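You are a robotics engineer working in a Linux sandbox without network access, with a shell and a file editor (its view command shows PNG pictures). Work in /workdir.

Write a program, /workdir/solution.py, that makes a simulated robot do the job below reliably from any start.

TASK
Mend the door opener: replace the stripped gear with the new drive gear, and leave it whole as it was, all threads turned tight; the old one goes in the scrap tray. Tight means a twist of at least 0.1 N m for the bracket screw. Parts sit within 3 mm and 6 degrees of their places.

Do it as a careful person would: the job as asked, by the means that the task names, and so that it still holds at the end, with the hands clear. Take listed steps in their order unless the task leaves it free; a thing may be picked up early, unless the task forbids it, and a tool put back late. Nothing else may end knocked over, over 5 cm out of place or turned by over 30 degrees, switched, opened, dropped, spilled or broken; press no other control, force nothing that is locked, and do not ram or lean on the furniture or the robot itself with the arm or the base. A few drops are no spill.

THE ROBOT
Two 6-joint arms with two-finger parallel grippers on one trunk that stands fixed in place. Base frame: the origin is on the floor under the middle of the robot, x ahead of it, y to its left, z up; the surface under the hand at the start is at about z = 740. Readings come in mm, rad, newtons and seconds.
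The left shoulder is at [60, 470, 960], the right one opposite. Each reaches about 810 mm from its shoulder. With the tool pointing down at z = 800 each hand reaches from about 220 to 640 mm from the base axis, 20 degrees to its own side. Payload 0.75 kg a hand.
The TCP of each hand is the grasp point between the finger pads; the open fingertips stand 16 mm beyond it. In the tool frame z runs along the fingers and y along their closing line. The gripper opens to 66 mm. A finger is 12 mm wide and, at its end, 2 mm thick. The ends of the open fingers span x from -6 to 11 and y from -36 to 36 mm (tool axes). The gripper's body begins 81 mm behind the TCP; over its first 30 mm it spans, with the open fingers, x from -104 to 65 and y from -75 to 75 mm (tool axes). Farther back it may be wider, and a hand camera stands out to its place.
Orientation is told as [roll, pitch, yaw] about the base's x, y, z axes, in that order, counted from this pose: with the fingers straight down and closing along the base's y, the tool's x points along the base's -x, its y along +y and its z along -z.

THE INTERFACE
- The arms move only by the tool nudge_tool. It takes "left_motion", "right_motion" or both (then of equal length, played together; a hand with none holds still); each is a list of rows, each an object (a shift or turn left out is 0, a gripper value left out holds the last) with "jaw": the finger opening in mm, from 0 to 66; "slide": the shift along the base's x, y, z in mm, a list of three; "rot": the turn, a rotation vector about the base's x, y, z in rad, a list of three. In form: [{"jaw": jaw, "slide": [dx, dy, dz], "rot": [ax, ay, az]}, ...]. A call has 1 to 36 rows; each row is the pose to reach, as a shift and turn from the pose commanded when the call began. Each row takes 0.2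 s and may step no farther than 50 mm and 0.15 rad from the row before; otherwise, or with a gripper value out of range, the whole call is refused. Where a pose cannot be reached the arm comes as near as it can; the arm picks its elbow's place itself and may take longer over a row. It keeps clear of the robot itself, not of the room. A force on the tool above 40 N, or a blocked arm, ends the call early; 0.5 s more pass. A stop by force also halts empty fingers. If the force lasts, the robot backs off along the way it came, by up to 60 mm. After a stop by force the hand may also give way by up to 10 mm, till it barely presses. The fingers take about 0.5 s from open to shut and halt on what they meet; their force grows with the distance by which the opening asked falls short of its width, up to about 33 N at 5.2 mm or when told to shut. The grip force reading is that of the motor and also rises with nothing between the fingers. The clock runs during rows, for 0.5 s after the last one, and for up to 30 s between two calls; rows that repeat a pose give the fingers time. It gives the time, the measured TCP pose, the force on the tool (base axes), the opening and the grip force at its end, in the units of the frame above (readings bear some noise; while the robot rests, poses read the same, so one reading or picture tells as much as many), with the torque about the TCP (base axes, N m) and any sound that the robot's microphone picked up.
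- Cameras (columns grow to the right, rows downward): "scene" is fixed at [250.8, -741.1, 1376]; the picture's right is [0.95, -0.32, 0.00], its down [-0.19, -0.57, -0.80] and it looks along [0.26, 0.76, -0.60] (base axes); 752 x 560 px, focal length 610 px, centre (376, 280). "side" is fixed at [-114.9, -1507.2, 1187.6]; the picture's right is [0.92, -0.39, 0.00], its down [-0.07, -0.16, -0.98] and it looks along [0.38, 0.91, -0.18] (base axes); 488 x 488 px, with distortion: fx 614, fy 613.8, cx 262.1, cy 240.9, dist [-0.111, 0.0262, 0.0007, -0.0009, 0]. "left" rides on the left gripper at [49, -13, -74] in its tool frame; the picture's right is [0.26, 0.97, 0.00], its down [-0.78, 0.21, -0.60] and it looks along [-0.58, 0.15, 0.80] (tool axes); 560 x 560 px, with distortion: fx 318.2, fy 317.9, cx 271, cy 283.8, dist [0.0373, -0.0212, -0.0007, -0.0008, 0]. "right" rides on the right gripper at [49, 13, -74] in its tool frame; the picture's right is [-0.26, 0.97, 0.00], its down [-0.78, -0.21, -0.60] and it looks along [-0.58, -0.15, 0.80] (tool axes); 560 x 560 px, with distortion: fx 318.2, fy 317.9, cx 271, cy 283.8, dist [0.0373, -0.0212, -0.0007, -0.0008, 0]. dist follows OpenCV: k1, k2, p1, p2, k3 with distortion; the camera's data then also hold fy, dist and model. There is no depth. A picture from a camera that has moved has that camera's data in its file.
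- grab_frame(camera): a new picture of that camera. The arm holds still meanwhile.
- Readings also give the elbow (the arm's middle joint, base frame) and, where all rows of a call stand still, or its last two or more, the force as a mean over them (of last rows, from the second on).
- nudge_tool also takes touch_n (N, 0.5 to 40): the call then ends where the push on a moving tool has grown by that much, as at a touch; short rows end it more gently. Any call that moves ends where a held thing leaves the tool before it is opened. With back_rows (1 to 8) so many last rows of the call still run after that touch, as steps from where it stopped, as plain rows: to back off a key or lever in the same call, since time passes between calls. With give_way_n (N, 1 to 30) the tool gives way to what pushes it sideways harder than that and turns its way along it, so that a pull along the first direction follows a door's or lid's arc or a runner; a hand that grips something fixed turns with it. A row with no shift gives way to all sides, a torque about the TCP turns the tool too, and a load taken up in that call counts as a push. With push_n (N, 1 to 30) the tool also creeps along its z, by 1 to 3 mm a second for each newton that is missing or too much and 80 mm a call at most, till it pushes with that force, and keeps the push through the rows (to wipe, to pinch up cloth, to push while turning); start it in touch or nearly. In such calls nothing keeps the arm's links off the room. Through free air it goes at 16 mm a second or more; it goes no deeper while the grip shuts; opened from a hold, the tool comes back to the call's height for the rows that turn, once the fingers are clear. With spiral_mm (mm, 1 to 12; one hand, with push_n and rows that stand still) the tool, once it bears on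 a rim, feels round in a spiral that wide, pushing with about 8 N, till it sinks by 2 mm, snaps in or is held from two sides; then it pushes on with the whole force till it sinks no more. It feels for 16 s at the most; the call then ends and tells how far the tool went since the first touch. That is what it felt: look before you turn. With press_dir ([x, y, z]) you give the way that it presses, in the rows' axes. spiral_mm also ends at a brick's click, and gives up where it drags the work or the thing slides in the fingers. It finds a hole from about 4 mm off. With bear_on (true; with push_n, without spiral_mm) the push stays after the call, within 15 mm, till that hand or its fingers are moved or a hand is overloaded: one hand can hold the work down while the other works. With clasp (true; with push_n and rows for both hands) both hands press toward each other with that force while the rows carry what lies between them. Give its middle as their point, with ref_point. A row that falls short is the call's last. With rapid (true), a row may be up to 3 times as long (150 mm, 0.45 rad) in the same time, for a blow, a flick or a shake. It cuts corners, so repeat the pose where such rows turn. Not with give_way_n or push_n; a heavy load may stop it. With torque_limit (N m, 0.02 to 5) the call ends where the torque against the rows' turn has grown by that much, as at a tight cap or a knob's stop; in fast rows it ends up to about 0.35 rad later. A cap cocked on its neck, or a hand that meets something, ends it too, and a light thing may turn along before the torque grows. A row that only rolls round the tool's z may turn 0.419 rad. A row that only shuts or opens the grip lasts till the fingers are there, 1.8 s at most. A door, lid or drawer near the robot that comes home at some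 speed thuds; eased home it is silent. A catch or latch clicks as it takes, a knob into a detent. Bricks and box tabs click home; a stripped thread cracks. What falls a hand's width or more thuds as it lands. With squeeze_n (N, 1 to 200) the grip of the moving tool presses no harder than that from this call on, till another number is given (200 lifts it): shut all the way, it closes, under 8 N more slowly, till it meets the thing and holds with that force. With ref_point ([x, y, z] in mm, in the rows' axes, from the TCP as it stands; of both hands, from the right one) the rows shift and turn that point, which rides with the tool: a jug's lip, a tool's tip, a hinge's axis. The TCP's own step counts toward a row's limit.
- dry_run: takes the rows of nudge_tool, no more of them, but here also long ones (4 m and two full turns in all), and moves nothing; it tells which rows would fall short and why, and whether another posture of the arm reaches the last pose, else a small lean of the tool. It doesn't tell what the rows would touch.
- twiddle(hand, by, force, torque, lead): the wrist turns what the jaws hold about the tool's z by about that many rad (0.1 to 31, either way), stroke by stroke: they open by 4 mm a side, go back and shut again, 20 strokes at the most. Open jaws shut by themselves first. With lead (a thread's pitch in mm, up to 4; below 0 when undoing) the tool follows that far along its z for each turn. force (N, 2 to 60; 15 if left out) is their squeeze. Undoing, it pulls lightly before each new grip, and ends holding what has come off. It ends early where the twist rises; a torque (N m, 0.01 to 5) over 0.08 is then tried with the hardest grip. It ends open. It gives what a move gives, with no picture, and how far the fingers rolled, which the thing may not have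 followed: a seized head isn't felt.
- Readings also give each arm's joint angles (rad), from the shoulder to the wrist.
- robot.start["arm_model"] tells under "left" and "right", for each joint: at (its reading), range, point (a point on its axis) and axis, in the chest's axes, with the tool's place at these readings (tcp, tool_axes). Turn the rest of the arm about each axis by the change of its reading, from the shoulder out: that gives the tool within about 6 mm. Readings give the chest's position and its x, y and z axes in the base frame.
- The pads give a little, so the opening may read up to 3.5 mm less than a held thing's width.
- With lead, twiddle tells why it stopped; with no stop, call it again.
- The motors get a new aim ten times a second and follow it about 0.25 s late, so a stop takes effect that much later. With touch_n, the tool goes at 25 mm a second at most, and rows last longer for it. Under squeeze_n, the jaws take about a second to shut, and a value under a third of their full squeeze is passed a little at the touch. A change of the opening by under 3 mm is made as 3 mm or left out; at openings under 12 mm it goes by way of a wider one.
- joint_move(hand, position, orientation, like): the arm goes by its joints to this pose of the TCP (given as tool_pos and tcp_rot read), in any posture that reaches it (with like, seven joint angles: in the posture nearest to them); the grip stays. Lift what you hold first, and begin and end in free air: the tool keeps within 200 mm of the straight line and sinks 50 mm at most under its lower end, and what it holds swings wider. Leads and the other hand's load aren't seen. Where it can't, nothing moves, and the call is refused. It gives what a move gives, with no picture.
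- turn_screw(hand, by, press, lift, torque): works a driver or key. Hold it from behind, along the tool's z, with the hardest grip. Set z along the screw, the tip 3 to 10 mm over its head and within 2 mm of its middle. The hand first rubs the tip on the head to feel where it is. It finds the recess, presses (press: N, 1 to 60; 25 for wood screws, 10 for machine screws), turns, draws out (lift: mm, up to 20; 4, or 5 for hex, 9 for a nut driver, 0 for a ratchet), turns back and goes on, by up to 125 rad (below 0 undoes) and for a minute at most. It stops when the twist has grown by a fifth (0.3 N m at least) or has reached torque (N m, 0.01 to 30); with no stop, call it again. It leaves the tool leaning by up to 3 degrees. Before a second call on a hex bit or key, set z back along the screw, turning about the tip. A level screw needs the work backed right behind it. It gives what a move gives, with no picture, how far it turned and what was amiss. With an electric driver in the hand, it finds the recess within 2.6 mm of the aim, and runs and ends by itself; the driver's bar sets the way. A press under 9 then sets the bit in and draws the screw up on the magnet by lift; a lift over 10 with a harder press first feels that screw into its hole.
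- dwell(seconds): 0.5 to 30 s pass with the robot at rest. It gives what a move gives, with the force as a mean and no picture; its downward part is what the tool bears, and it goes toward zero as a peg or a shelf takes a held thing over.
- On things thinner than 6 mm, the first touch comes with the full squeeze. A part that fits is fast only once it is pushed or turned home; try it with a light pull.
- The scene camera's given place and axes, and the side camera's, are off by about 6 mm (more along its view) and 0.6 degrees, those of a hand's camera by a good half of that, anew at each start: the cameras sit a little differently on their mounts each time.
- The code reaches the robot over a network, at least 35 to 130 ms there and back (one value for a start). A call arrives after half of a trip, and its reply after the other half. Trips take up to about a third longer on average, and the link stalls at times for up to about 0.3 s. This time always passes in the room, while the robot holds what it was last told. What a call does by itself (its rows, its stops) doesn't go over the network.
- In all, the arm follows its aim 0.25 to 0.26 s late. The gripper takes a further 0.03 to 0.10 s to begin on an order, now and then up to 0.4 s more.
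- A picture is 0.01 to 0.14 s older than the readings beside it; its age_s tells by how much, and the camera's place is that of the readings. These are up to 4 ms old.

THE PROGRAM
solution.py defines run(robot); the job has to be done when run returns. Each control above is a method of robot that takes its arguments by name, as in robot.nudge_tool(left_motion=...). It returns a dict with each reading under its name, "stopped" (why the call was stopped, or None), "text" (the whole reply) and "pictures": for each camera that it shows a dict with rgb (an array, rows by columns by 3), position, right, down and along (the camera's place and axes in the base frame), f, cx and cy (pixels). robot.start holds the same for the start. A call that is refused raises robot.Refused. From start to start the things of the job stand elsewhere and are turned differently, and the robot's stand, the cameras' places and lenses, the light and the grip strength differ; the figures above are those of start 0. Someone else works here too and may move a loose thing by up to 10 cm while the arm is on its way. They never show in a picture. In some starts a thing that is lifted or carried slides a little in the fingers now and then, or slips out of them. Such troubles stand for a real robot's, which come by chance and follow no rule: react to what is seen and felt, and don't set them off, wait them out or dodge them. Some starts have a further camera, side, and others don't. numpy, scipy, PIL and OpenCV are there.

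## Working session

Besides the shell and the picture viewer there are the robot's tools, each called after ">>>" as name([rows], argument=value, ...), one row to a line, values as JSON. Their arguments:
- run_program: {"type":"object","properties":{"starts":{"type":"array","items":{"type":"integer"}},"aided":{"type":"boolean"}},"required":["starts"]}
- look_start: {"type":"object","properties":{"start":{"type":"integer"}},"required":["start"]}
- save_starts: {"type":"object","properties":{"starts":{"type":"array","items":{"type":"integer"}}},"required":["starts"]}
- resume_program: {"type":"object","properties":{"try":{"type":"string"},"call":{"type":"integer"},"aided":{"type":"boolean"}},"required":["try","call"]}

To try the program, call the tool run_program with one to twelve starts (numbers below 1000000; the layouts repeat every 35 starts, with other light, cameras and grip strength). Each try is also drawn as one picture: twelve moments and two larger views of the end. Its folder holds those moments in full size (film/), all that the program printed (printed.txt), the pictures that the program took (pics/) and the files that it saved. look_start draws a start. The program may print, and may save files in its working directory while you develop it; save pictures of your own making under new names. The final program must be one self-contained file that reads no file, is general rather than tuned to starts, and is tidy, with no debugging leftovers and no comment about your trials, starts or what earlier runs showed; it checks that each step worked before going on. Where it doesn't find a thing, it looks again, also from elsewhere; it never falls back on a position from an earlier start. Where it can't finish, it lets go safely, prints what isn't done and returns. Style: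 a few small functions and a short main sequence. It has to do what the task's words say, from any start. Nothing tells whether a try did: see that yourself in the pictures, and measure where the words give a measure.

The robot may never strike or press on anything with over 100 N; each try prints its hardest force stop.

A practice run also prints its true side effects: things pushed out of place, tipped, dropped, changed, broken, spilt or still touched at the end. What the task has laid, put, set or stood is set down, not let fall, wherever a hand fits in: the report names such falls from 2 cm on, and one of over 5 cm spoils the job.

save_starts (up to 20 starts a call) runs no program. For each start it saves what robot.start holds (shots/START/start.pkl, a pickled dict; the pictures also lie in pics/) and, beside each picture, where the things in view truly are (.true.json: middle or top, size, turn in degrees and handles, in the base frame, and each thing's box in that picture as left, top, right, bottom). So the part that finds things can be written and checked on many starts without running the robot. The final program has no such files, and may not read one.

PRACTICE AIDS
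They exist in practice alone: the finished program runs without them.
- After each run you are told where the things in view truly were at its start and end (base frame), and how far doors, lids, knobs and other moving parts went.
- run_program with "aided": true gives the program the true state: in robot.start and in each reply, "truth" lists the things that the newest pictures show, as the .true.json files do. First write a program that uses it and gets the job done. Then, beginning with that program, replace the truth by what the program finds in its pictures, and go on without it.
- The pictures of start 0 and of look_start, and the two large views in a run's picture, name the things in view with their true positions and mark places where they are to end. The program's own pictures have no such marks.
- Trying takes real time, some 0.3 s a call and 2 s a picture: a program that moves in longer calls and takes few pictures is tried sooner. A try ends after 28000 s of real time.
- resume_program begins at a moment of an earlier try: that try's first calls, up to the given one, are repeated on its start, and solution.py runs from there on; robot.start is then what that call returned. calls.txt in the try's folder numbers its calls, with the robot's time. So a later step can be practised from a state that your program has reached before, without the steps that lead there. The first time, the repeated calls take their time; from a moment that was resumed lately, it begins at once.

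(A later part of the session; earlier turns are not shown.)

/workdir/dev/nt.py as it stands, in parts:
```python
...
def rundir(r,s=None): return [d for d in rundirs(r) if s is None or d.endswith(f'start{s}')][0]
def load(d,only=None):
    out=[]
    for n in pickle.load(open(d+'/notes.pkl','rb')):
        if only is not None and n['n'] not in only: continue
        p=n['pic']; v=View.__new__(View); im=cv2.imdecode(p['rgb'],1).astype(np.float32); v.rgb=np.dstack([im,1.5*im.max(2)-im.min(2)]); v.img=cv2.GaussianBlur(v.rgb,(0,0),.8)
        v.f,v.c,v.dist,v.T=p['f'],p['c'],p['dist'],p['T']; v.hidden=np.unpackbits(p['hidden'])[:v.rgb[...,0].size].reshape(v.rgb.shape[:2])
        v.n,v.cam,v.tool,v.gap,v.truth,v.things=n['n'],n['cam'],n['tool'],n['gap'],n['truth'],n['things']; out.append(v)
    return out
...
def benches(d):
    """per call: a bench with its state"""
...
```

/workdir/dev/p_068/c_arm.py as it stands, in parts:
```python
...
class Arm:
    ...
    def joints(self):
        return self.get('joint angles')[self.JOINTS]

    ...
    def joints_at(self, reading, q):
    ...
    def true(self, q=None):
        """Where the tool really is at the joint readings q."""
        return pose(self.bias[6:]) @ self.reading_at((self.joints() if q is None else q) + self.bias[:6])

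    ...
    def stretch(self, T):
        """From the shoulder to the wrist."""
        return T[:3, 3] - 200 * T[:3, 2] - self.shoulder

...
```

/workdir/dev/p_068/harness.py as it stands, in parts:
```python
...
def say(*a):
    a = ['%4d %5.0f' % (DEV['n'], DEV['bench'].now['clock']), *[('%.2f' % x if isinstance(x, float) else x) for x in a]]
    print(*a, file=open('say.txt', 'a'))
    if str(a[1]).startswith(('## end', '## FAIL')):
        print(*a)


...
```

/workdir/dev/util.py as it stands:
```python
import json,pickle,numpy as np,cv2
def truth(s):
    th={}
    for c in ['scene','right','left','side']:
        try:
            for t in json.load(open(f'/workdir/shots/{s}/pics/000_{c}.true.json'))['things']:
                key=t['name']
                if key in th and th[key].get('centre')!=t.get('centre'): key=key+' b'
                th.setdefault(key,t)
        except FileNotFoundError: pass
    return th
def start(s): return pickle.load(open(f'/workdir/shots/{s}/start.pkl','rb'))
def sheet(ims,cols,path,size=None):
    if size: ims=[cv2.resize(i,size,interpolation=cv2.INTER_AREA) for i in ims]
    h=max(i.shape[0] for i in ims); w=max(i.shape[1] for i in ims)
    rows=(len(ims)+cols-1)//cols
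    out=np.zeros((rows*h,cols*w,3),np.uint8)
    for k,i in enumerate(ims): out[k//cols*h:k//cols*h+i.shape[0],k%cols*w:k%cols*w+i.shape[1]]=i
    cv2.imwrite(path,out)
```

View /workdir/dev/a.png

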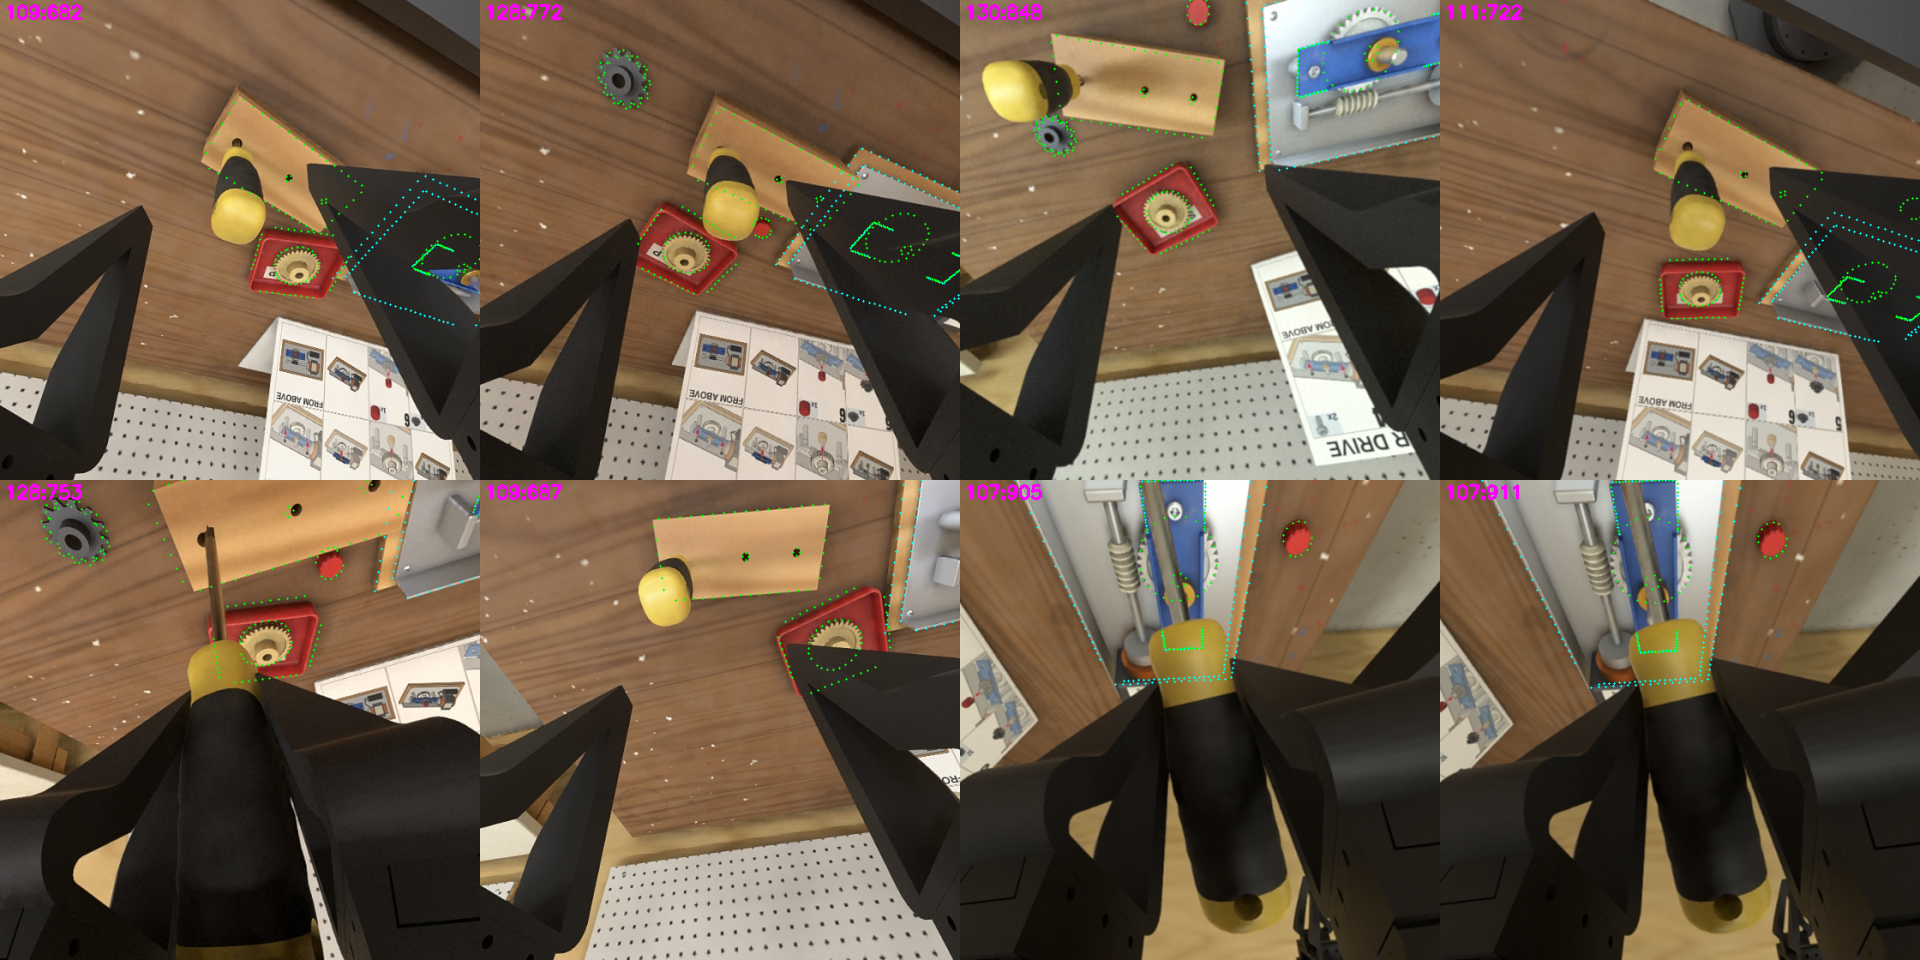

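```bash
cd /workdir/dev; awk '$1>=863 && $1<=905' ../runs/068_start107/say.txt | cut -c1-170; echo; awk '$1>=425 && $1<=475' ../runs/068_start120/say.txt | grep -v route| cut -c1-200; grep "in hand bracket\|\* bearing" ../runs/068_start120/say.txt
```

```text
 865  1337   locate right [ 0.38 -0.49 -0.21] [ 0.02  0.09 -0.05] 0.79 [0.37 0.42 0.42]
 865  1337 pinpoint [0.2  0.09 0.  ] 1.00
 865  1337 lean 0.32 0.24
 866  1338     land [-17.05  -2.56   8.84]
 867  1340     land [-10.25   4.02   6.27]
 868  1341     land [24.45 -7.21  8.79]
 869  1342     land [ 8.27 -0.35  9.59]
 870  1343     land [ 1.74 -0.34  7.47]
 871  1345     land [-1.34 -2.37  4.04]
 872  1346     land [-2.14 -1.72  1.6 ]
 873  1347     land [0.57 0.58 0.13]
 874  1348     land [-1.69 -1.17 -3.49]
 875  1349     land [-0.26  1.5   2.3 ]
 876  1351     land [0.33 0.71 1.81]
 877  1352     land [0.45 0.67 1.6 ]
 878  1353     land [-0.22 -0.1  -0.37]
 879  1355     landed [ 0.72  0.35 -0.74] [1.9 2.4 1. ] 12
 880  1356   sweep 0.90 [ 9.28  0.6  -5.61] [-0.04 -1.51  1.83] 0.13 [170.0]
 881  1358   sweep 0.79 [16.28 -4.25 -6.14] [  8.76 -13.32  -5.39] 0.21 [170.0]
 882  1360   sweep 0.68 [17.64 -9.5  -8.28] [-0.43 -4.33 -5.2 ] 0.21 [170.0]
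 883  1362   sweep 0.56 [-10.64   5.78  -6.89] [ 4.09 -2.78 -3.75] -0.06 [170.0]
 884  1363   sweep 0.45 [ -4.96   1.43 -10.02] [13.58 -8.59 -4.35] 0.08 [170.0]
 885  1365   sweep 0.34 [  4.33  -4.65 -10.91] [ 2.04 -2.39 -4.93] 0.08 [170.0]
 886  1367   sweep 0.22 [ 9.74 -6.55 -5.28] [-0.59 -2.43 -0.82] 0.20 [170.0]
 887  1369   sweep 0.11 [-12.06   5.3  -10.07] [14.88 -1.8  -3.98] -0.02 [170.0]
 888  1370   sweep 0.00 [-6.79  3.72 -9.15] [13.93 -0.21 -5.37] 0.06 [170.0]
 889  1372   sweep -0.11 [-5.72  2.43 -9.28] [-3.13  0.37 -1.62] 0.03 [170.0]
 890  1374   sweep -0.22 [ -3.8   -0.15 -11.18] [-12.78  -3.8    0.89] -0.05 [170.0]
 891  1376   sweep -0.34 [ -2.51   2.16 -10.73] [ 9.04  3.55 -4.34] -0.01 [170.0]
 892  1378   sweep -0.45 [-2.82  1.58 -9.58] [ 0.73  0.97 -2.79] 0.09 [170.0]
 893  1380   sweep -0.56 [ -2.91   0.75 -10.98] [-9.62 -7.79  1.77] 0.04 [170.0]
 894  1381   sweep -0.67 [ -2.55   0.7  -11.82] [-8.79 -9.34  2.25] 0.07 [170.0]
 895  1383   sweep -0.79 [ -0.65   1.91 -11.84] [-5.32 -7.84  2.45] 0.06 [170.0]
 896  1385   sweep -0.90 [ -1.13   0.89 -11.84] [ -6.12 -10.79   2.38] 0.04 [170.0]
 897  1388   route right [array([436.,  96., 963.]), array([426.,  77., 990.]), array([425.,   6., 990.]), array([434.,  15., 987.])] room -2.10 -3.10
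 902  1396   locate right [-0.12  0.32  0.22] [ 0.06 -0.01  0.01] 0.52 [0.43 0.56 0.44]
 902  1396   route right [array([436.,  15., 987.]), array([446.,   9., 973.])] room 2.03 1.03
 905  1398   locate right [-0.17  0.24  0.09] [ 0.02 -0.    0.01] 0.61 [0.41 0.42 0.37]
 905  1398 dark [238.44  55.44] [12 34] 0.69428605
 905  1398   route right [array([452.,   7., 975.]), array([444.,   4., 988.])] room 5.19 4.19

 427   687 pinched bracket [ 0.06 -0.71  0.73] 39.6 [ 2.2 -1.9 -0.1]
 428   689    ease [ -1.     2.15 -23.99] [ 0.   0.1 -5.7]
 429   691    ease [ -0.86   2.2  -15.83] [ 0.  -1.5 -7.3]
 430   693    ease [-0.46  1.67 -7.48] [ 1.3 -2.2 -7. ]
 431   695    ease [-0.27  1.04 -0.53] [ 2.  -3.  -5.3]
 433   701 peek [31.63 54.84  3.16] -0.58
 435   702   locate left [ 0.25  0.34 -0.12] [ 0.03 -0.02  0.03] 0.76 [0.55 0.48 0.92]
 438   705   locate left [-0.3   0.01 -0.18] [ 0.05  0.06 -0.02] 0.98 [0.47 0.96 0.26]
 438   705 in hand bracket [-0.27  0.01 -0.5 ] [ 0.07 -0.88  0.13] 0.94 at [403.11  58.86 870.78] 39.6
 438   705    * bearing bracket [400.0, 57.0, 877.0] -90.00 0
 438   705    * bracket screw [399.0, 115.0, 870.0] -19.00 0
 438   705    * bracket screw [401.0, -1.0, 869.0] -107.00 0
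 438   705     land [ 0.26 -0.75 16.28]
 439   707     land [-1.07 -0.18 13.86]
 440   708     land [-1.03  0.03 13.96]
 441   709     land [ 0.2  -0.13 13.6 ]
 442   710     land [-0.32  0.41 13.6 ]
 443   712     land [-0.78  0.51 10.69]
 444   713     land [-0.3  -0.14  9.29]
 445   714     land [-1.14  0.54  3.61]
 446   715     land [-0.92  1.39  2.56]
 447   716     land [-0.13  0.39  2.46]
 448   718     landed [ 1.64 -2.06 -2.04] [ 1.1 -1.   5.7] 9
 449   720    ease [ 2.44 -2.83 40.07] [ 1.7 -1.4 16. ]
 450   724     rock [ 2.83 -3.64 40.25] [-1.3  1.9 13.1]
 451   726    ease [ 2.9  -3.64 40.18] [-4.8  6.3 13.2]
 452   730     rock [ 3.35 -4.47 40.07] [-2.9  4.4 11.7]
 453   732    ease [ 3.41 -4.45 39.97] [-3.6  4.7 11.3]
 454   736     rock [ 2.83 -3.77 40.15] [-3.4  4.  11.4]
 455   738    ease [ 2.9  -3.73 40.07] [ 1.1 -1.  13.3]
 456   742     rock [ 3.01 -4.06 40.18] [-2.6  3.1 11.1]
 457   744    ease [ 3.19 -4.1  40.15] [-4.   5.2 10.8]
 458   748     rock [ 3.13 -3.88 39.99] [-3.7  6.5 10.4]
 459   750    ease [ 3.38 -3.87 40.  ] [ 0.4 -0.3 12.9]
 460   754     rock [ 2.43 -2.65 39.91] [-4.6  5.9 12.1]
 460   754 pressed [ 2.43 -2.65 39.91] [-4.6  5.9 12.1]
 461   756 MISSED the bracket does not go down
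 464   761   locate left [-1.26 -0.24  1.5 ] [-0.12  0.07 -0.11] 0.94 [1.13 1.37 0.49]
 464   761 choose bracket left cost 1.93 tilt 0.00 [403.  60. 812.] -0.70 30
 465   767 peek [70.03 54.83  1.08] -0.53
 467   768   locate left [ 2.62  1.74 -0.79] [-0.02 -0.02  0.26] 0.75 [0.75 1.08 1.61]
 470   771   locate left [-0.88 -0.62 -0.68] [ 0.08  0.08 -0.09] 1.00 [0.56 0.98 0.26]
 470   771 in hand bracket [ 0.25 -0.02 -0.3 ] [0.12 2.11 0.07] 0.93 at [401.35  59.79 870.31] 39.6
 470   771    * bearing bracket [398.0, 58.0, 877.0] -90.00 3
 470   771    * bracket screw [397.0, 115.0, 872.0] -19.00 3
 470   771    * bracket screw [399.0, 0.0, 866.0] -107.00 3
 471   772     land [-0.73 -0.33 22.51]
 472   774     land [ 0.03 -0.05 22.06]
 473   775     land [-0.71  0.42 21.75]
 474   776     land [ 0.09 -0.22 20.26]
 475   777     land [ 0.2   0.82 15.25]
 298   480    * bearing bracket [400.0, 60.0, 818.0] -91.00 0
 317   512 in hand bracket [ 0.84 -0.03 -0.67] [-0.03 -0.29  0.88] 0.94 at [269.88 -14.97 790.47] 39.6
 317   512    * bearing bracket [267.0, -16.0, 796.0] -67.00 0
 325   522    * bearing bracket [267.0, -16.0, 763.0] -68.00 0
 421   679    * bearing bracket [267.0, -16.0, 763.0] -68.00 0
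 438   705 in hand bracket [-0.27  0.01 -0.5 ] [ 0.07 -0.88  0.13] 0.94 at [403.11  58.86 870.78] 39.6
 438   705    * bearing bracket [400.0, 57.0, 877.0] -90.00 0
 470   771 in hand bracket [ 0.25 -0.02 -0.3 ] [0.12 2.11 0.07] 0.93 at [401.35  59.79 870.31] 39.6
 470   771    * bearing bracket [398.0, 58.0, 877.0] -90.00 3
 501   836 in hand bracket [-0.01 -0.05  0.5 ] [ 0.    0.06 -1.61] 0.20 at [401.39  59.03 874.07] 39.4
 501   836    * bearing bracket [398.0, 63.0, 892.0] -89.00 19
 536   908 in hand bracket [ 1.43 -0.03  0.48] [-0.03  1.43 -1.96] 0.28 at [403.76  63.09 870.29] 39.4
 536   908    * bearing bracket [400.0, 67.0, 888.0] -88.00 19
 572   981 in hand bracket [ 0.07 -0.01  0.63] [ 0.01  0.65 -2.16] 0.19 at [403.05  58.42 871.91] 39.4
 572   981    * bearing bracket [399.0, 65.0, 890.0] -89.00 19
 606  1054 in hand bracket [ 0.05 -0.01  0.48] [ 0.01  0.41 -2.22] 0.19 at [401.84  59.95 872.26] 38.9
 606  1054    * bearing bracket [398.0, 66.0, 891.0] -89.00 20
 640  1126 in hand bracket [0.18 0.01 0.89] [-0.    1.52 -1.88] 0.16 at [401.93  58.19 874.63] 38.6
 640  1126    * bearing bracket [398.0, 64.0, 894.0] -89.00 19
```

```bash
cd /workdir/dev; cat > g16.py <<'E'
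"""g16.py RUN... landings on the shaft"""
import sys,glob,re,numpy as np
rows={}
for r in sys.argv[1:]:
  for d in sorted(glob.glob(f'/workdir/runs/{int(r):03d}_*')):
    L=open(d+'/say.txt').read().splitlines(); step=''
    for i,l in enumerate(L):
        w=l.split()
        if len(w)>3 and w[2]=='##': step=w[3]
        if len(w)>3 and w[2]=='landed' and step in('7','8','14','15'):
            num=lambda s:[float(x) for x in re.findall(r'-?\d+\.?\d*',s[12:])]
            seq=[]
            for m in L[i+1:]:
                k=m.split()[2]
                if k not in('ease','rock','STOPPED'): break
                if k!='STOPPED': seq.append(('r' if k=='rock' else '')+'%.0f'%num(m)[2])
            a=num(l); b=num(L[i-1])
            rows.setdefault(step,[]).append('%-14s z0 %4.1f landed %4.1f %4.1f %5.1f F %4.1f n %2d | %s'%(d.split('/')[-1],b[2],*a[:3],a[5],a[6],' '.join(seq[:9])))
for k,v in rows.items():
    print('step',k); print('\n'.join(v))
E
python3 g16.py 59 68
```

```text
step 7
059_start18    z0  2.7 landed  2.1 -2.6  -2.5 F  3.9 n  8 | 78 r78 66 62 r49 36 22 7 0
059_start19    z0  0.9 landed  1.2 -0.9  -2.2 F  2.7 n 20 | 77 r79 78 r63 49 39 29 16 5
059_start20    z0  4.7 landed  0.1  1.2  -6.9 F -0.4 n  9 | 61 48 36 25 10 -1
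059_start21    z0 -0.3 landed -0.1  0.1  -1.1 F -1.7 n 16 | 66 53 41 29 15 4
059_start23    z0  3.4 landed  0.9 -0.9  -4.5 F  1.3 n  8 | 62 47 32 17 2
059_start25    z0  2.0 landed  0.1  0.3  -3.0 F  0.5 n 15 | 66 50 35 21 7 -0
059_start27    z0  3.5 landed  0.4  0.1  -3.5 F  2.0 n 20 | 77 r67 57 51 39 26 15 3
059_start28    z0  3.8 landed  0.1 -1.6  -3.5 F  4.3 n 10 | 65 52 39 24 11 -0
059_start29    z0  4.8 landed  0.0 -0.5  -5.7 F  0.8 n  7 | 62 48 34 21 9 -0
059_start30    z0  0.1 landed  0.5 -0.4  -3.6 F  1.5 n 11 | 77 r73 58 45 28 12 -0
059_start31    z0 -0.6 landed -0.9  0.6  -3.6 F  0.3 n  9 | 60 43 28 10 1
059_start32    z0  1.0 landed  0.3  0.4  -4.8 F  1.8 n 12 | 69 61 53 40 29 16 4
068_start105   z0  0.9 landed  0.3  1.1  -3.7 F  1.1 n 12 | 62 50 36 22 8 1
068_start106   z0  4.3 landed  0.3  1.1  -3.9 F  2.5 n  8 | 72 62 50 40 29 19 9 1
068_start107   z0  4.0 landed  0.2 -0.2  -4.2 F  1.6 n 11 | 64 51 38 24 10 0
068_start109   z0  3.9 landed  1.6 -2.3  -2.0 F  5.0 n  8 | 78 r74 69 68 r49 37 22 7 -2
068_start110   z0  4.2 landed -0.1 -0.2  -4.2 F  1.4 n 13 | 61 46 33 16 1
068_start111   z0  1.4 landed -0.1 -0.4  -3.9 F -1.2 n 11 | 76 r77 69 67 r50 40 27 14 0
068_start120   z0  1.0 landed -0.8  0.8  -3.6 F  0.2 n 19 | 64 51 37 24 9 1
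068_start127   z0  4.3 landed  0.1  0.2  -6.6 F  0.8 n  6 | 60 46 33 19 5 1
068_start128   z0  5.5 landed -0.0  0.4 -11.7 F  1.6 n 10 | 55 37 24 12 0
068_start130   z0 -0.1 landed  1.6  1.1  -3.5 F  0.4 n  9 | 75 r77 64 53 43 27 16 1
068_start131   z0  5.5 landed  0.9 -0.3  -6.2 F  2.6 n  8 | 62 50 35 22 9 -0
068_start137   z0  3.0 landed  1.0  0.4  -4.9 F  1.5 n  7 | 64 53 40 27 15 1
step 8
059_start18    z0  3.0 landed  0.5  0.0  -4.6 F -1.7 n  7 | 38 r38 38 r29 28 r7 -0
059_start19    z0  0.4 landed  2.2 -1.2  -2.4 F  2.6 n 11 | 40 r34 18 3
059_start20    z0  3.0 landed -0.3  0.8  -4.0 F -0.1 n 13 | 30 15 1
059_start21    z0  2.9 landed -0.8 -0.9  -3.7 F  0.3 n 10 | 38 r36 22 8 0
059_start23    z0  0.9 landed  0.3  0.2  -5.0 F -1.2 n 11 | 21 7 -0
059_start25    z0  5.0 landed -0.0  0.2  -7.1 F -1.2 n  6 | 22 8 0
059_start27    z0  1.3 landed  0.4 -0.3  -5.5 F  0.1 n  8 | 18 1
059_start28    z0  3.1 landed -0.2  0.4  -2.8 F -0.4 n 15 | 23 9 1
059_start29    z0  1.7 landed  0.5  0.2  -6.8 F -3.1 n  8 | 16 0
059_start30    z0  0.9 landed  1.4  1.1  -3.3 F  0.8 n 11 | 39 r38 25 12 0
059_start31    z0  2.5 landed  0.1 -0.8  -2.1 F -0.5 n  5 | 38 r38 38 r20 5 -0
059_start32    z0  0.3 landed  0.4 -0.7  -1.7 F -0.2 n 11 | 38 r38 38 r21 11 1
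068_start105   z0  4.4 landed  1.1  1.0  -4.2 F  3.0 n  6 | 38 r38 38 r23 9 -0
068_start106   z0  0.5 landed  1.8  1.5  -1.8 F  0.2 n 15 | 39 r38 38 r23 10 0
068_start107   z0  3.1 landed -0.7  0.5  -5.3 F -2.9 n  6 | 20 4
068_start109   z0  1.5 landed  0.6 -1.3  -2.3 F  3.8 n  9 | 25 9 1
068_start110   z0  1.9 landed -0.1  1.4  -3.7 F  2.0 n 11 | 24 9 1
068_start111   z0  4.8 landed  0.3  2.1  -7.2 F -2.3 n  5 | 16 2
068_start120   z0  2.5 landed  1.6 -2.1  -2.0 F  5.7 n  9 | 40 r40 40 r40 40 r40 40 r40 40
068_start120   z0  5.6 landed  0.7  1.1  -4.6 F  3.6 n  7 | 38 r38 38 r30 30 r29 29 r24 24
068_start120   z0  4.0 landed -0.5  0.6  -8.8 F -3.2 n 10 | 31 r28 22 22 r21 21 r21 21 r21
068_start120   z0  1.9 landed -1.0  1.6  -4.0 F -0.9 n 10 | 32 23 21 r21 21 r21 21 r21 21
068_start120   z0  4.7 landed -0.7 -0.4  -6.0 F -2.1 n  7 | 32 27 21 21 r20 20 r20 20 r20
068_start120   z0  2.4 landed  0.2 -0.4  -6.1 F -2.2 n  8 | 31 24 21 r21 21 r20 21 r20 20
068_start120   z0  2.7 landed  0.1 -0.2  -5.0 F -0.6 n  8 | 31 24 21 r20 20 r20 20 r20 20
068_start127   z0  4.1 landed  1.1  1.4  -3.9 F  3.0 n  7 | 38 r22 8 0
068_start128   z0  0.1 landed  0.5  0.3  -4.4 F -0.3 n 15 | 38 r25 12 -1
068_start130   z0  2.5 landed -0.7 -0.6  -6.8 F -1.4 n  8 | 23 7 0
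068_start131   z0  2.5 landed  1.6 -1.8  -2.5 F  4.0 n  9 | 40 r39 39 r25 14 2
068_start137   z0  1.6 landed  0.2  0.2  -4.7 F  0.1 n  9 | 21 6 0
step 14
059_start18    z0  3.0 landed  1.3 -1.0  -4.3 F  2.9 n 10 | 24 r26 17 16 r1
059_start19    z0  3.4 landed -0.2  0.8  -4.5 F  1.1 n  8 | 13 0
059_start21    z0 -0.6 landed -0.8  0.8  -4.3 F  0.1 n 11 | 11 -0
059_start23    z0  1.5 landed  0.8  0.8  -2.5 F  3.8 n 20 | 24 r24 18 18 r1
059_start25    z0  2.6 landed  0.2  1.1  -2.3 F  4.8 n  9 | 20 17 r4
059_start27    z0  1.6 landed  0.6 -0.7  -4.9 F  1.0 n  9 | 6 0
059_start29    z0  2.1 landed  0.1 -1.2  -4.4 F  2.0 n  8 | 25 r29 17 12 0
059_start30    z0  3.5 landed -0.3 -0.7  -5.0 F  0.0 n  6 | 12 0
059_start31    z0  1.4 landed -0.5  1.1  -4.9 F -1.4 n  9 | 8 -0
059_start32    z0  4.2 landed  0.8  0.5  -5.1 F -1.1 n  9 | 10 -0
068_start105   z0  3.7 landed  0.8  1.6  -2.3 F  1.6 n  3 | 26 r27 12 1
068_start106   z0  4.0 landed  1.1  2.5  -2.8 F  1.5 n  6 | 18 15 r1
068_start110   z0  1.1 landed -0.2  0.8  -4.2 F  0.6 n  6 | 10 0
068_start111   z0  2.8 landed -1.0  0.1  -5.6 F  0.4 n  6 | 9 -0
068_start127   z0  2.0 landed  1.6  1.6  -3.1 F  7.0 n  8 | 19 18 r17 17 r15 15 r-1
068_start130   z0  2.9 landed  0.0  0.3  -4.4 F  3.9 n 14 | 23 r22 16 15 r-1
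068_start131   z0 -1.7 landed  0.1  0.1  -2.0 F  0.8 n 18 | 26 r26 19 18 r1
068_start137   z0  2.7 landed  1.0 -1.4  -2.8 F  1.0 n 10 | 14 0
step 15
059_start18    z0  4.0 landed -1.0  1.1  -4.8 F  1.3 n  7 | -0
059_start19    z0  5.7 landed  0.8 -0.8  -4.0 F  2.7 n  3 | 6 r12 1
059_start21    z0  0.7 landed -0.1  0.3  -1.9 F  0.3 n 12 | 7 r10 1
059_start23    z0  3.7 landed  1.3  2.2  -3.8 F  7.0 n  7 | 9 r8 2
059_start25    z0  6.4 landed -0.4 -0.3  -7.5 F  1.2 n  5 | 1
059_start27    z0  6.3 landed -0.4  0.0  -6.1 F  3.6 n  6 | 6 r10 8 r-0
059_start27    z0  0.8 landed -0.9 -0.3  -3.9 F  2.0 n 15 | 1
059_start27    z0  1.6 landed  1.1  2.3  -3.1 F  2.3 n  9 | 8 r8 6 r1
059_start27    z0  1.4 landed  0.6 -0.1  -4.5 F  0.7 n 20 | 7 r9 2
059_start29    z0  0.1 landed  1.3 -0.1  -5.1 F  1.5 n  9 | 6 r11 6 -1
059_start30    z0  1.6 landed -0.3 -0.9  -5.3 F -0.7 n 10 | 1
059_start31    z0  5.0 landed  0.2 -0.7  -2.8 F  1.8 n  6 | 7 r11 6 5 r-2
059_start32    z0  3.8 landed  0.7 -0.3  -6.1 F  0.4 n  4 | 5 r11 0
068_start105   z0  1.8 landed  1.4  1.5  -2.5 F  1.4 n 20 | 8 r11 1
068_start106   z0  2.0 landed  1.1  0.5  -4.8 F  0.4 n  6 | 7 r11 7 r-1
068_start110   z0  3.6 landed  0.1  0.2  -5.9 F  0.1 n  5 | 1
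068_start111   z0  2.4 landed -0.4 -0.4  -4.4 F  0.5 n  6 | 6 r11 6 0
068_start127   z0  2.2 landed  1.5  1.0  -3.4 F  2.3 n 20 | 7 r10 6 -0
068_start130   z0  5.4 landed  0.2  0.8  -5.5 F  1.7 n  5 | 7 r8 0
068_start131   z0  1.3 landed  0.9 -1.1  -2.5 F  0.6 n  9 | -1
068_start137   z0  4.9 landed -0.9  1.0 -11.4 F -1.1 n  5 | 
```

```bash
cd /workdir/dev; cat > g17.py <<'E'
import sys,pickle,glob,numpy as np
np.set_printoptions(precision=3,suppress=True,linewidth=200)
r,s,a,b=map(int,sys.argv[1:5])
for n,name,kw,rep in pickle.load(open(glob.glob(f'/workdir/runs/{r:03d}_start{s}')[0]+'/log.pkl','rb')):
    if a<=n<=b and 'right_joint angles' in rep:
        h='left' if 'left_motion' in kw else 'right'
        t=rep['text']
        print(n,name,np.array(rep[h+'_joint angles']),np.array(rep[h+'_tool_pos']),np.array(rep[h+'_ft_force']),[x[:100] for x in t.split('\n') if 'reach' in x or 'short' in x])
E
python3 g17.py 68 107 862 897; grep -h "lean" ../runs/068_*/say.txt ../runs/059_*/say.txt | awk '{printf "%s/%s ", $4,$5}'
```

```text
863 nudge_tool [ 0.885  0.841  0.     0.728  0.419  1.129 -1.138] [414.5  79.1 951.2] [-10.7 -12.6  -1.7] []
864 dwell [ 0.885  0.843  0.     0.726  0.419  1.127 -1.138] [414.5  79.3 951.1] [-10.2 -11.7  -2.9] []
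866 nudge_tool [ 0.89   0.846  0.     0.724  0.421  1.112 -1.138] [414.1  82.9 949.9] [-11.  -11.5  -0.6] []
867 nudge_tool [ 0.895  0.867  0.     0.702  0.407  1.093 -1.14 ] [417.6  88.7 946.5] [-14.6 -13.1  -2.6] []
868 nudge_tool [ 0.867  0.867  0.     0.702  0.37   1.063 -1.208] [441.8  77.9 946.8] [-1.9 -2.5 -1.4] []
869 nudge_tool [ 0.867  0.867  0.     0.703  0.424  1.079 -1.206] [432.2  81.8 948.3] [2.6 2.2 0.1] []
870 nudge_tool [ 0.867  0.867  0.     0.709  0.44   1.089 -1.206] [428.2  81.8 946.7] [-0.8 -0.9  0.6] []
871 nudge_tool [ 0.869  0.871  0.     0.709  0.44   1.1   -1.206] [426.7  80.7 943.9] [-5.  -5.5 -1.1] []
872 nudge_tool [ 0.869  0.874  0.     0.709  0.443  1.098 -1.206] [426.2  81.3 941.5] [-5.1 -6.  -0.7] []
873 nudge_tool [ 0.869  0.876  0.     0.716  0.447  1.079 -1.206] [428.1  82.7 939.6] [4.4 4.4 1.9] []
874 nudge_tool [ 0.869  0.876  0.     0.723  0.449  1.079 -1.208] [426.6  81.8 936.4] [-5.8 -7.1 -3.1] []
875 nudge_tool [ 0.869  0.878  0.     0.707  0.449  1.086 -1.206] [427.5  83.3 941.7] [-6.8 -7.5 -1. ] []
876 nudge_tool [ 0.869  0.876  0.     0.707  0.445  1.086 -1.206] [427.9  82.9 941.3] [2.  2.4 0.9] []
877 nudge_tool [ 0.869  0.878  0.     0.707  0.445  1.086 -1.206] [428.   82.9 941.1] [-2.8 -2.8 -0.1] []
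878 nudge_tool [ 0.869  0.876  0.     0.712  0.445  1.084 -1.206] [427.6  82.5 939.3] [4.3 5.3 0.5] []
879 nudge_tool [ 0.869  0.878  0.     0.716  0.445  1.079 -1.208] [428.1  82.8 938.8] [1.9 2.4 1. ] []
880 nudge_tool [ 0.867  0.887  0.     0.716  0.433  1.059 -1.248] [432.5  83.  933.1] [ 1.1 -0.1  2.1] []
881 nudge_tool [ 0.869  0.829  0.     0.838  0.422  0.948 -1.182] [436.8  78.5 932. ] [11.7 12.1 -0.2] []
882 nudge_tool [ 0.876  0.827  0.     0.834  0.37   0.939 -1.049] [439.7  77.3 931.3] [ 5.1  1.2 -4.3] []
883 nudge_tool [ 0.93   0.817  0.     0.843  0.321  0.918 -0.85 ] [417.6  93.5 934.1] [ 3.2  4.8 -2.3] []
884 nudge_tool [ 0.932  0.813  0.     0.859  0.274  0.888 -0.716] [424.5  90.9 931.6] [10.4 13.  -0.1] []
885 nudge_tool [ 0.935  0.808  0.     0.867  0.199  0.862 -0.555] [433.5  87.1 931.2] [ 3.4  2.4 -4.1] []
886 nudge_tool [ 0.946  0.808  0.     0.848  0.12   0.867 -0.407] [438.6  86.8 937.2] [ 2.2 -1.2 -0.8] []
887 nudge_tool [ 0.991  0.805  0.     0.867  0.058  0.845 -0.206] [421.5  97.6 933.1] [ 8.3 13.1 -0.3] []
888 nudge_tool [ 0.998  0.803  0.     0.869 -0.016  0.833 -0.045] [426.8  95.5 934.1] [ 8.1 12.4 -1.9] []
889 nudge_tool [ 1.009  0.803  0.     0.871 -0.082  0.836  0.119] [429.1  93.7 934.3] [-2.  -1.8 -2.3] []
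890 nudge_tool [ 1.023  0.813  0.     0.853 -0.164  0.86   0.295] [431.6  91.6 933. ] [ -6.4 -11.5  -2.3] []
891 nudge_tool [ 1.038  0.812  0.     0.862 -0.236  0.852  0.454] [432.1  91.7 933.2] [ 5.4  9.  -1.7] []
892 nudge_tool [ 1.051  0.812  0.     0.862 -0.297  0.871  0.613] [431.9  89.5 934.4] [ 0.5  1.8 -2.4] []
893 nudge_tool [ 1.065  0.82   0.     0.848 -0.358  0.901  0.768] [431.5  87.7 933.2] [ -5.5 -11.1  -1.7] []
894 nudge_tool [ 1.079  0.829  0.     0.84  -0.415  0.929  0.93 ] [431.   85.6 932.2] [ -5.5 -11.7  -1.6] []
895 nudge_tool [ 1.087  0.843  0.     0.819 -0.456  0.956  1.07 ] [431.9  84.2 931.7] [-3.8 -9.  -0.6] []
896 nudge_tool [ 1.096  0.873  0.     0.756 -0.475  1.031  1.18 ] [431.6  82.6 932. ] [ -5.2 -11.4  -1.6] []
897 nudge_tool [ 1.084  0.801  0.     0.794 -0.442  1.026  1.065] [431.5  76.1 961.6] [ 8.3 14.7 -2.1] []
0.00/0.00 0.04/0.00 0.04/0.00 0.00/0.00 0.00/0.00 0.06/0.00 0.32/0.24 0.00/0.00 0.00/0.00 0.00/0.00 0.05/0.00 0.07/0.00 0.00/0.00 0.00/0.00 0.00/0.00 0.00/0.00 0.00/0.00 0.00/0.00 0.00/0.00 0.14/0.05 0.01/0.00 0.00/0.00 0.28/0.18 0.28/0.18 0.00/0.00 0.00/0.00 0.00/0.00 0.00/0.00 0.07/0.00 0.00/0.00 0.01/0.00 0.29/0.20 0.00/0.00 0.07/0.00 0.00/0.00 0.00/0.00 0.00/0.00 0.00/0.00 0.00/0.00 0.00/0.00 0.00/0.00 0.00/0.00 0.00/0.00 0.00/0.00 0.00/0.00 0.00/0.00 0.10/0.00 0.00/0.00 0.00/0.00 0.00/0.00 0.00/0.00 0.00/0.00 0.00/0.00 0.00/0.00 0.00/0.00 0.06/0.00 0.02/0.00 0.31/0.21 
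```

```bash
cd /workdir/dev; cat > g18.py <<'E'
from nt import *
np.set_printoptions(precision=3,suppress=True,linewidth=200)
r,s,a,b=map(int,sys.argv[1:5]); h=sys.argv[5]
for n,B in benches(rundir(r,s)):
    if a<=n<=b:
        arm=getattr(B,h); q=arm.joints(); qa=arm.joints_at(arm.aim,q)
        print(n,'q',q,'q-aim',q-qa,'stretch true %.0f aim %.0f'%(norm(arm.stretch(arm.true())),norm(arm.stretch(arm.aim))))
print(arm.sag,arm.bias,arm.points,arm.axes,arm.zero)
E
python3 g18.py 68 107 858 897 right; python3 - <<'E'
import pickle
for n,name,kw,rep in pickle.load(open('/workdir/runs/068_start107/log.pkl','rb')):
    if n in(863,866,868,883): print(n,len(kw['right_motion']),kw['right_motion'][-1],rep['text'][:700],'\n')
s=pickle.load(open('/workdir/shots/2/start.pkl','rb')); print(s['arm_model']['right']['range'])
E
```

```text
858 q [ 0.791  0.716  0.803  0.34   1.381 -1.042] q-aim [ 0.005  0.012  0.007 -0.01   0.005  0.005] stretch true 591 aim 579
859 q [ 0.791  0.716  0.803  0.34   1.381 -1.042] q-aim [ 0.005  0.012  0.007 -0.01   0.005  0.005] stretch true 591 aim 579
860 q [ 0.764  0.731  0.82   0.349  1.354 -1.08 ] q-aim [ 0.001  0.002  0.015 -0.009 -0.    -0.001] stretch true 589 aim 578
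861 q [ 0.764  0.731  0.82   0.349  1.353 -1.08 ] q-aim [ 0.002  0.002  0.017 -0.009 -0.002 -0.001] stretch true 589 aim 578
862 q [ 0.764  0.731  0.82   0.349  1.353 -1.08 ] q-aim [ 0.002  0.002  0.017 -0.009 -0.002 -0.001] stretch true 589 aim 578
863 q [ 0.885  0.841  0.728  0.419  1.129 -1.138] q-aim [ 0.008  0.014  0.016 -0.008  0.02   0.049] stretch true 598 aim 586
864 q [ 0.885  0.843  0.726  0.419  1.127 -1.138] q-aim [ 0.008  0.016  0.013 -0.008  0.023  0.047] stretch true 599 aim 586
865 q [ 0.885  0.843  0.726  0.419  1.127 -1.138] q-aim [ 0.008  0.016  0.013 -0.008  0.023  0.047] stretch true 598 aim 586
866 q [ 0.89   0.846  0.724  0.421  1.112 -1.138] q-aim [ 0.02   0.01   0.021 -0.004  0.021  0.067] stretch true 598 aim 586
867 q [ 0.895  0.867  0.702  0.407  1.093 -1.14 ] q-aim [ 0.026  0.024 -0.002  0.007  0.036  0.065] stretch true 600 aim 586
868 q [ 0.867  0.867  0.702  0.37   1.063 -1.208] q-aim [-0.002  0.021 -0.002 -0.001  0.015 -0.004] stretch true 600 aim 586
869 q [ 0.867  0.867  0.703  0.424  1.079 -1.206] q-aim [-0.001  0.015  0.001 -0.007  0.002 -0.002] stretch true 600 aim 586
870 q [ 0.867  0.867  0.709  0.44   1.089 -1.206] q-aim [-0.001  0.009  0.007 -0.009 -0.004 -0.002] stretch true 600 aim 586
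871 q [ 0.869  0.871  0.709  0.44   1.1   -1.206] q-aim [-0.001  0.01   0.002 -0.01   0.008 -0.003] stretch true 600 aim 586
872 q [ 0.869  0.874  0.709  0.443  1.098 -1.206] q-aim [-0.     0.011  0.008 -0.01   0.009 -0.002] stretch true 600 aim 586
873 q [ 0.869  0.876  0.716  0.447  1.079 -1.206] q-aim [-0.001  0.013  0.015 -0.006 -0.003 -0.004] stretch true 599 aim 586
874 q [ 0.869  0.876  0.723  0.449  1.079 -1.208] q-aim [-0.     0.013  0.023 -0.006 -0.004 -0.004] stretch true 598 aim 586
875 q [ 0.869  0.878  0.707  0.449  1.086 -1.206] q-aim [-0.001  0.013  0.007 -0.004  0.007 -0.003] stretch true 600 aim 586
876 q [ 0.869  0.876  0.707  0.445  1.086 -1.206] q-aim [-0.001  0.015  0.005 -0.004  0.006 -0.002] stretch true 600 aim 586
877 q [ 0.869  0.878  0.707  0.445  1.086 -1.206] q-aim [-0.001  0.015  0.005 -0.003  0.004 -0.002] stretch true 600 aim 586
878 q [ 0.869  0.876  0.712  0.445  1.084 -1.206] q-aim [-0.001  0.016  0.008 -0.003  0.002 -0.002] stretch true 600 aim 586
879 q [ 0.869  0.878  0.716  0.445  1.079 -1.208] q-aim [-0.     0.01   0.013 -0.003 -0.002 -0.003] stretch true 599 aim 586
880 q [ 0.867  0.887  0.716  0.433  1.059 -1.248] q-aim [ 0.002  0.007  0.001 -0.003  0.01  -0.002] stretch true 599 aim 586
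881 q [ 0.869  0.829  0.838  0.422  0.948 -1.182] q-aim [-0.012  0.034  0.013 -0.003 -0.007 -0.035] stretch true 588 aim 576
882 q [ 0.876  0.827  0.834  0.37   0.939 -1.049] q-aim [-0.025  0.031  0.016 -0.007 -0.006 -0.055] stretch true 589 aim 577
883 q [ 0.93   0.817  0.843  0.321  0.918 -0.85 ] q-aim [ 0.003  0.031  0.016 -0.001 -0.003 -0.008] stretch true 588 aim 575
884 q [ 0.932  0.813  0.859  0.274  0.888 -0.716] q-aim [-0.002  0.037  0.013  0.005 -0.    -0.02 ] stretch true 586 aim 574
885 q [ 0.935  0.808  0.867  0.199  0.862 -0.555] q-aim [-0.011  0.038  0.015 -0.007 -0.003 -0.02 ] stretch true 586 aim 573
886 q [ 0.946  0.808  0.848  0.12   0.867 -0.407] q-aim [-0.02   0.024  0.004 -0.014  0.008 -0.036] stretch true 588 aim 574
887 q [ 0.991  0.805  0.867  0.058  0.845 -0.206] q-aim [ 0.001  0.041  0.002 -0.005  0.011  0.001] stretch true 586 aim 572
888 q [ 0.998  0.803  0.869 -0.016  0.833 -0.045] q-aim [-0.     0.038  0.008 -0.002  0.004 -0.008] stretch true 585 aim 572
889 q [ 1.009  0.803  0.871 -0.082  0.836  0.119] q-aim [-0.002  0.018  0.018  0.007 -0.004 -0.01 ] stretch true 586 aim 573
890 q [ 1.023  0.813  0.853 -0.164  0.86   0.295] q-aim [-0.001  0.004  0.024 -0.001 -0.004 -0.002] stretch true 587 aim 575
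891 q [ 1.038  0.812  0.862 -0.236  0.852  0.454] q-aim [-0.001  0.042  0.002  0.005  0.007 -0.015] stretch true 587 aim 573
892 q [ 1.051  0.812  0.862 -0.297  0.871  0.613] q-aim [-0.002  0.027  0.011  0.008 -0.    -0.015] stretch true 587 aim 573
893 q [ 1.065  0.82   0.848 -0.358  0.901  0.768] q-aim [ 0.     0.005  0.022  0.003 -0.002 -0.01 ] stretch true 588 aim 576
894 q [ 1.079  0.829  0.84  -0.415  0.929  0.93 ] q-aim [ 0.002  0.008  0.017  0.     0.004 -0.001] stretch true 589 aim 576
895 q [ 1.087  0.843  0.819 -0.456  0.956  1.07 ] q-aim [-0.     0.013  0.008  0.004  0.006 -0.006] stretch true 591 aim 577
896 q [ 1.096  0.873  0.756 -0.475  1.031  1.18 ] q-aim [-0.001  0.006  0.021  0.003 -0.002 -0.003] stretch true 597 aim 584
897 q [ 1.084  0.801  0.794 -0.442  1.026  1.065] q-aim [ 0.004  0.037  0.012  0.002 -0.    -0.004] stretch true 593 aim 580
[ 0.008  0.021  0.015 -0.006  0.01   0.029] [-0.004 -0.006  0.011  0.026 -0.035  0.     5.777 14.65   0.43 ] [[  60.1 -470.   911.8]
 [  60.1 -470.   959.9]
 [ 130.1 -345.6 1230.4]
 [ 227.9 -171.7 1243.6]
 [ 276.8  -84.7 1250.2]
 [ 275.9  -86.1 1145.5]] [[ 0.     0.     1.   ]
 [-0.872  0.49   0.   ]
 [-0.872  0.49   0.   ]
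 [ 0.489  0.87   0.066]
 [-0.872  0.49   0.001]
 [-0.008 -0.013 -1.   ]] [1.059 0.29  1.215 0.001 1.652 1.055]
863 8 {'slide': [-19.843516559123145, 91.71818882390554, -4.93906147049006], 'rot': [0.21324856666457961, -0.15461991211036522, 0.11316208165795089]} clock: 1336.2
left_tool_pos: [281.6, 377.6, 1064.9]
left_tcp_rot: [-0.033, -0.068, 0.03]
left_ft_force: [1.0, -0.5, -0.7]
left_moment: [0.02, 0.0, 0.03]
left_finger_gap: 30.0
left_gripper_force: 0.1
left_joint angles: [0.393, -0.443, 0.0, 1.988, 0.002, 1.52, 0.422]
left_elbow: [-9.1, 499.1, 1257.1]
right_tool_pos: [414.5, 79.1, 951.2]
right_tcp_rot: [-0.222, -0.564, 1.991]
right_ft_force: [-10.7, -12.6, -1.7]
right_moment: [-0.58, 0.58, -0.16]
right_finger_gap: 25.2
right_gripper_force: 25.1
right_joint angles: [0.885, 0.841, 0.0, 0.728, 0.419, 1.129, -1.138]
right_elbow: [227.1, -266.0, 1115.0]
right joints allow a turn about the tool's z of: [4.189, -1.745]
chest position: [-0.0, -0.1, 959 

866 2 {'slide': [7.175643081647706, -0.2380032138250101, -2.667377743087741], 'rot': [0.006980528296651638, -0.018914708877085847, 0.0009068570122463143]} clock: 1338.5
left_tool_pos: [281.6, 377.6, 1064.9]
left_tcp_rot: [-0.033, -0.068, 0.03]
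left_ft_force: [1.3, -0.7, 0.6]
left_moment: [-0.01, -0.03, 0.05]
left_finger_gap: 30.0
left_gripper_force: 0.0
left_joint angles: [0.393, -0.443, 0.0, 1.988, 0.002, 1.52, 0.422]
left_elbow: [-9.1, 499.1, 1257.1]
right_tool_pos: [414.1, 82.9, 949.9]
right_tcp_rot: [-0.232, -0.571, 1.995]
right_ft_force: [-11.0, -11.5, -0.6]
right_moment: [-0.57, 0.74, -0.21]
right_finger_gap: 25.4
right_gripper_force: 24.9
right_joint angles: [0.89, 0.846, 0.0, 0.724, 0.421, 1.112, -1.138]
right_elbow: [226.1, -265.1, 1114.0]
right joints allow a turn about the tool's z of: [4.189, -1.745]
chest position: [-0.0, -0.1, 95 

868 3 {'slide': [4.682910486301182, -1.8483791966578025, -2.62147568913565], 'rot': [-0.013216469263063732, -0.02481527417802468, -0.0040397847703049425]} clock: 1340.9
left_tool_pos: [281.6, 377.6, 1064.9]
left_tcp_rot: [-0.033, -0.068, 0.031]
left_ft_force: [0.5, 0.8, -0.4]
left_mean force: [0.43, -0.35, 0.14]
left_moment: [-0.02, 0.0, 0.0]
left_finger_gap: 30.0
left_gripper_force: 0.2
left_joint angles: [0.393, -0.443, 0.0, 1.988, 0.002, 1.52, 0.421]
left_elbow: [-9.1, 499.1, 1257.1]
right_tool_pos: [441.8, 77.9, 946.8]
right_tcp_rot: [-0.349, -0.525, 2.072]
right_ft_force: [-1.9, -2.5, -1.4]
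right_mean force: [-2.17, -2.9, -0.32]
right_moment: [-0.06, 0.11, 0.07]
right_finger_gap: 25.7
right_gripper_force: 25.5
right_joint angles: [0.867, 0.867, 0.0, 0.702, 0.37, 1.063, -1.208]
right_elbow: [232.9, -266.0, 1108.9]
right joints allow a turn 

883 6 {'slide': [-5.36028358495588, 5.462119823505205, 2.9689366212531922], 'rot': [0.006728317035157577, 0.0352119906104555, -0.0993412510991718]} clock: 1361.5
left_tool_pos: [281.6, 377.6, 1065.2]
left_tcp_rot: [-0.033, -0.07, 0.03]
left_ft_force: [0.2, 0.2, -0.2]
left_moment: [0.02, 0.0, -0.02]
left_finger_gap: 30.0
left_gripper_force: 0.0
left_joint angles: [0.393, -0.443, 0.0, 1.988, 0.002, 1.52, 0.422]
left_elbow: [-9.1, 499.1, 1257.1]
right_tool_pos: [417.6, 93.5, 934.1]
right_tcp_rot: [-0.208, -0.606, 1.723]
right_ft_force: [3.2, 4.8, -2.3]
right_moment: [0.15, -0.07, -0.06]
right_finger_gap: 25.2
right_gripper_force: 25.3
right_joint angles: [0.93, 0.817, 0.0, 0.843, 0.321, 0.918, -0.85]
right_elbow: [215.0, -262.0, 1121.9]
right joints allow a turn about the tool's z of: [3.84, -2.094]
chest position: [0.1, 0.0, 959.9]
chest  

[[-3.05433, 3.05433], [-1.81514, 1.22173], [0.0, 0.0], [0.03491, 3.10669], [-3.05433, 3.05433], [-1.8326, 2.19911], [-3.05433, 3.05433]]
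```

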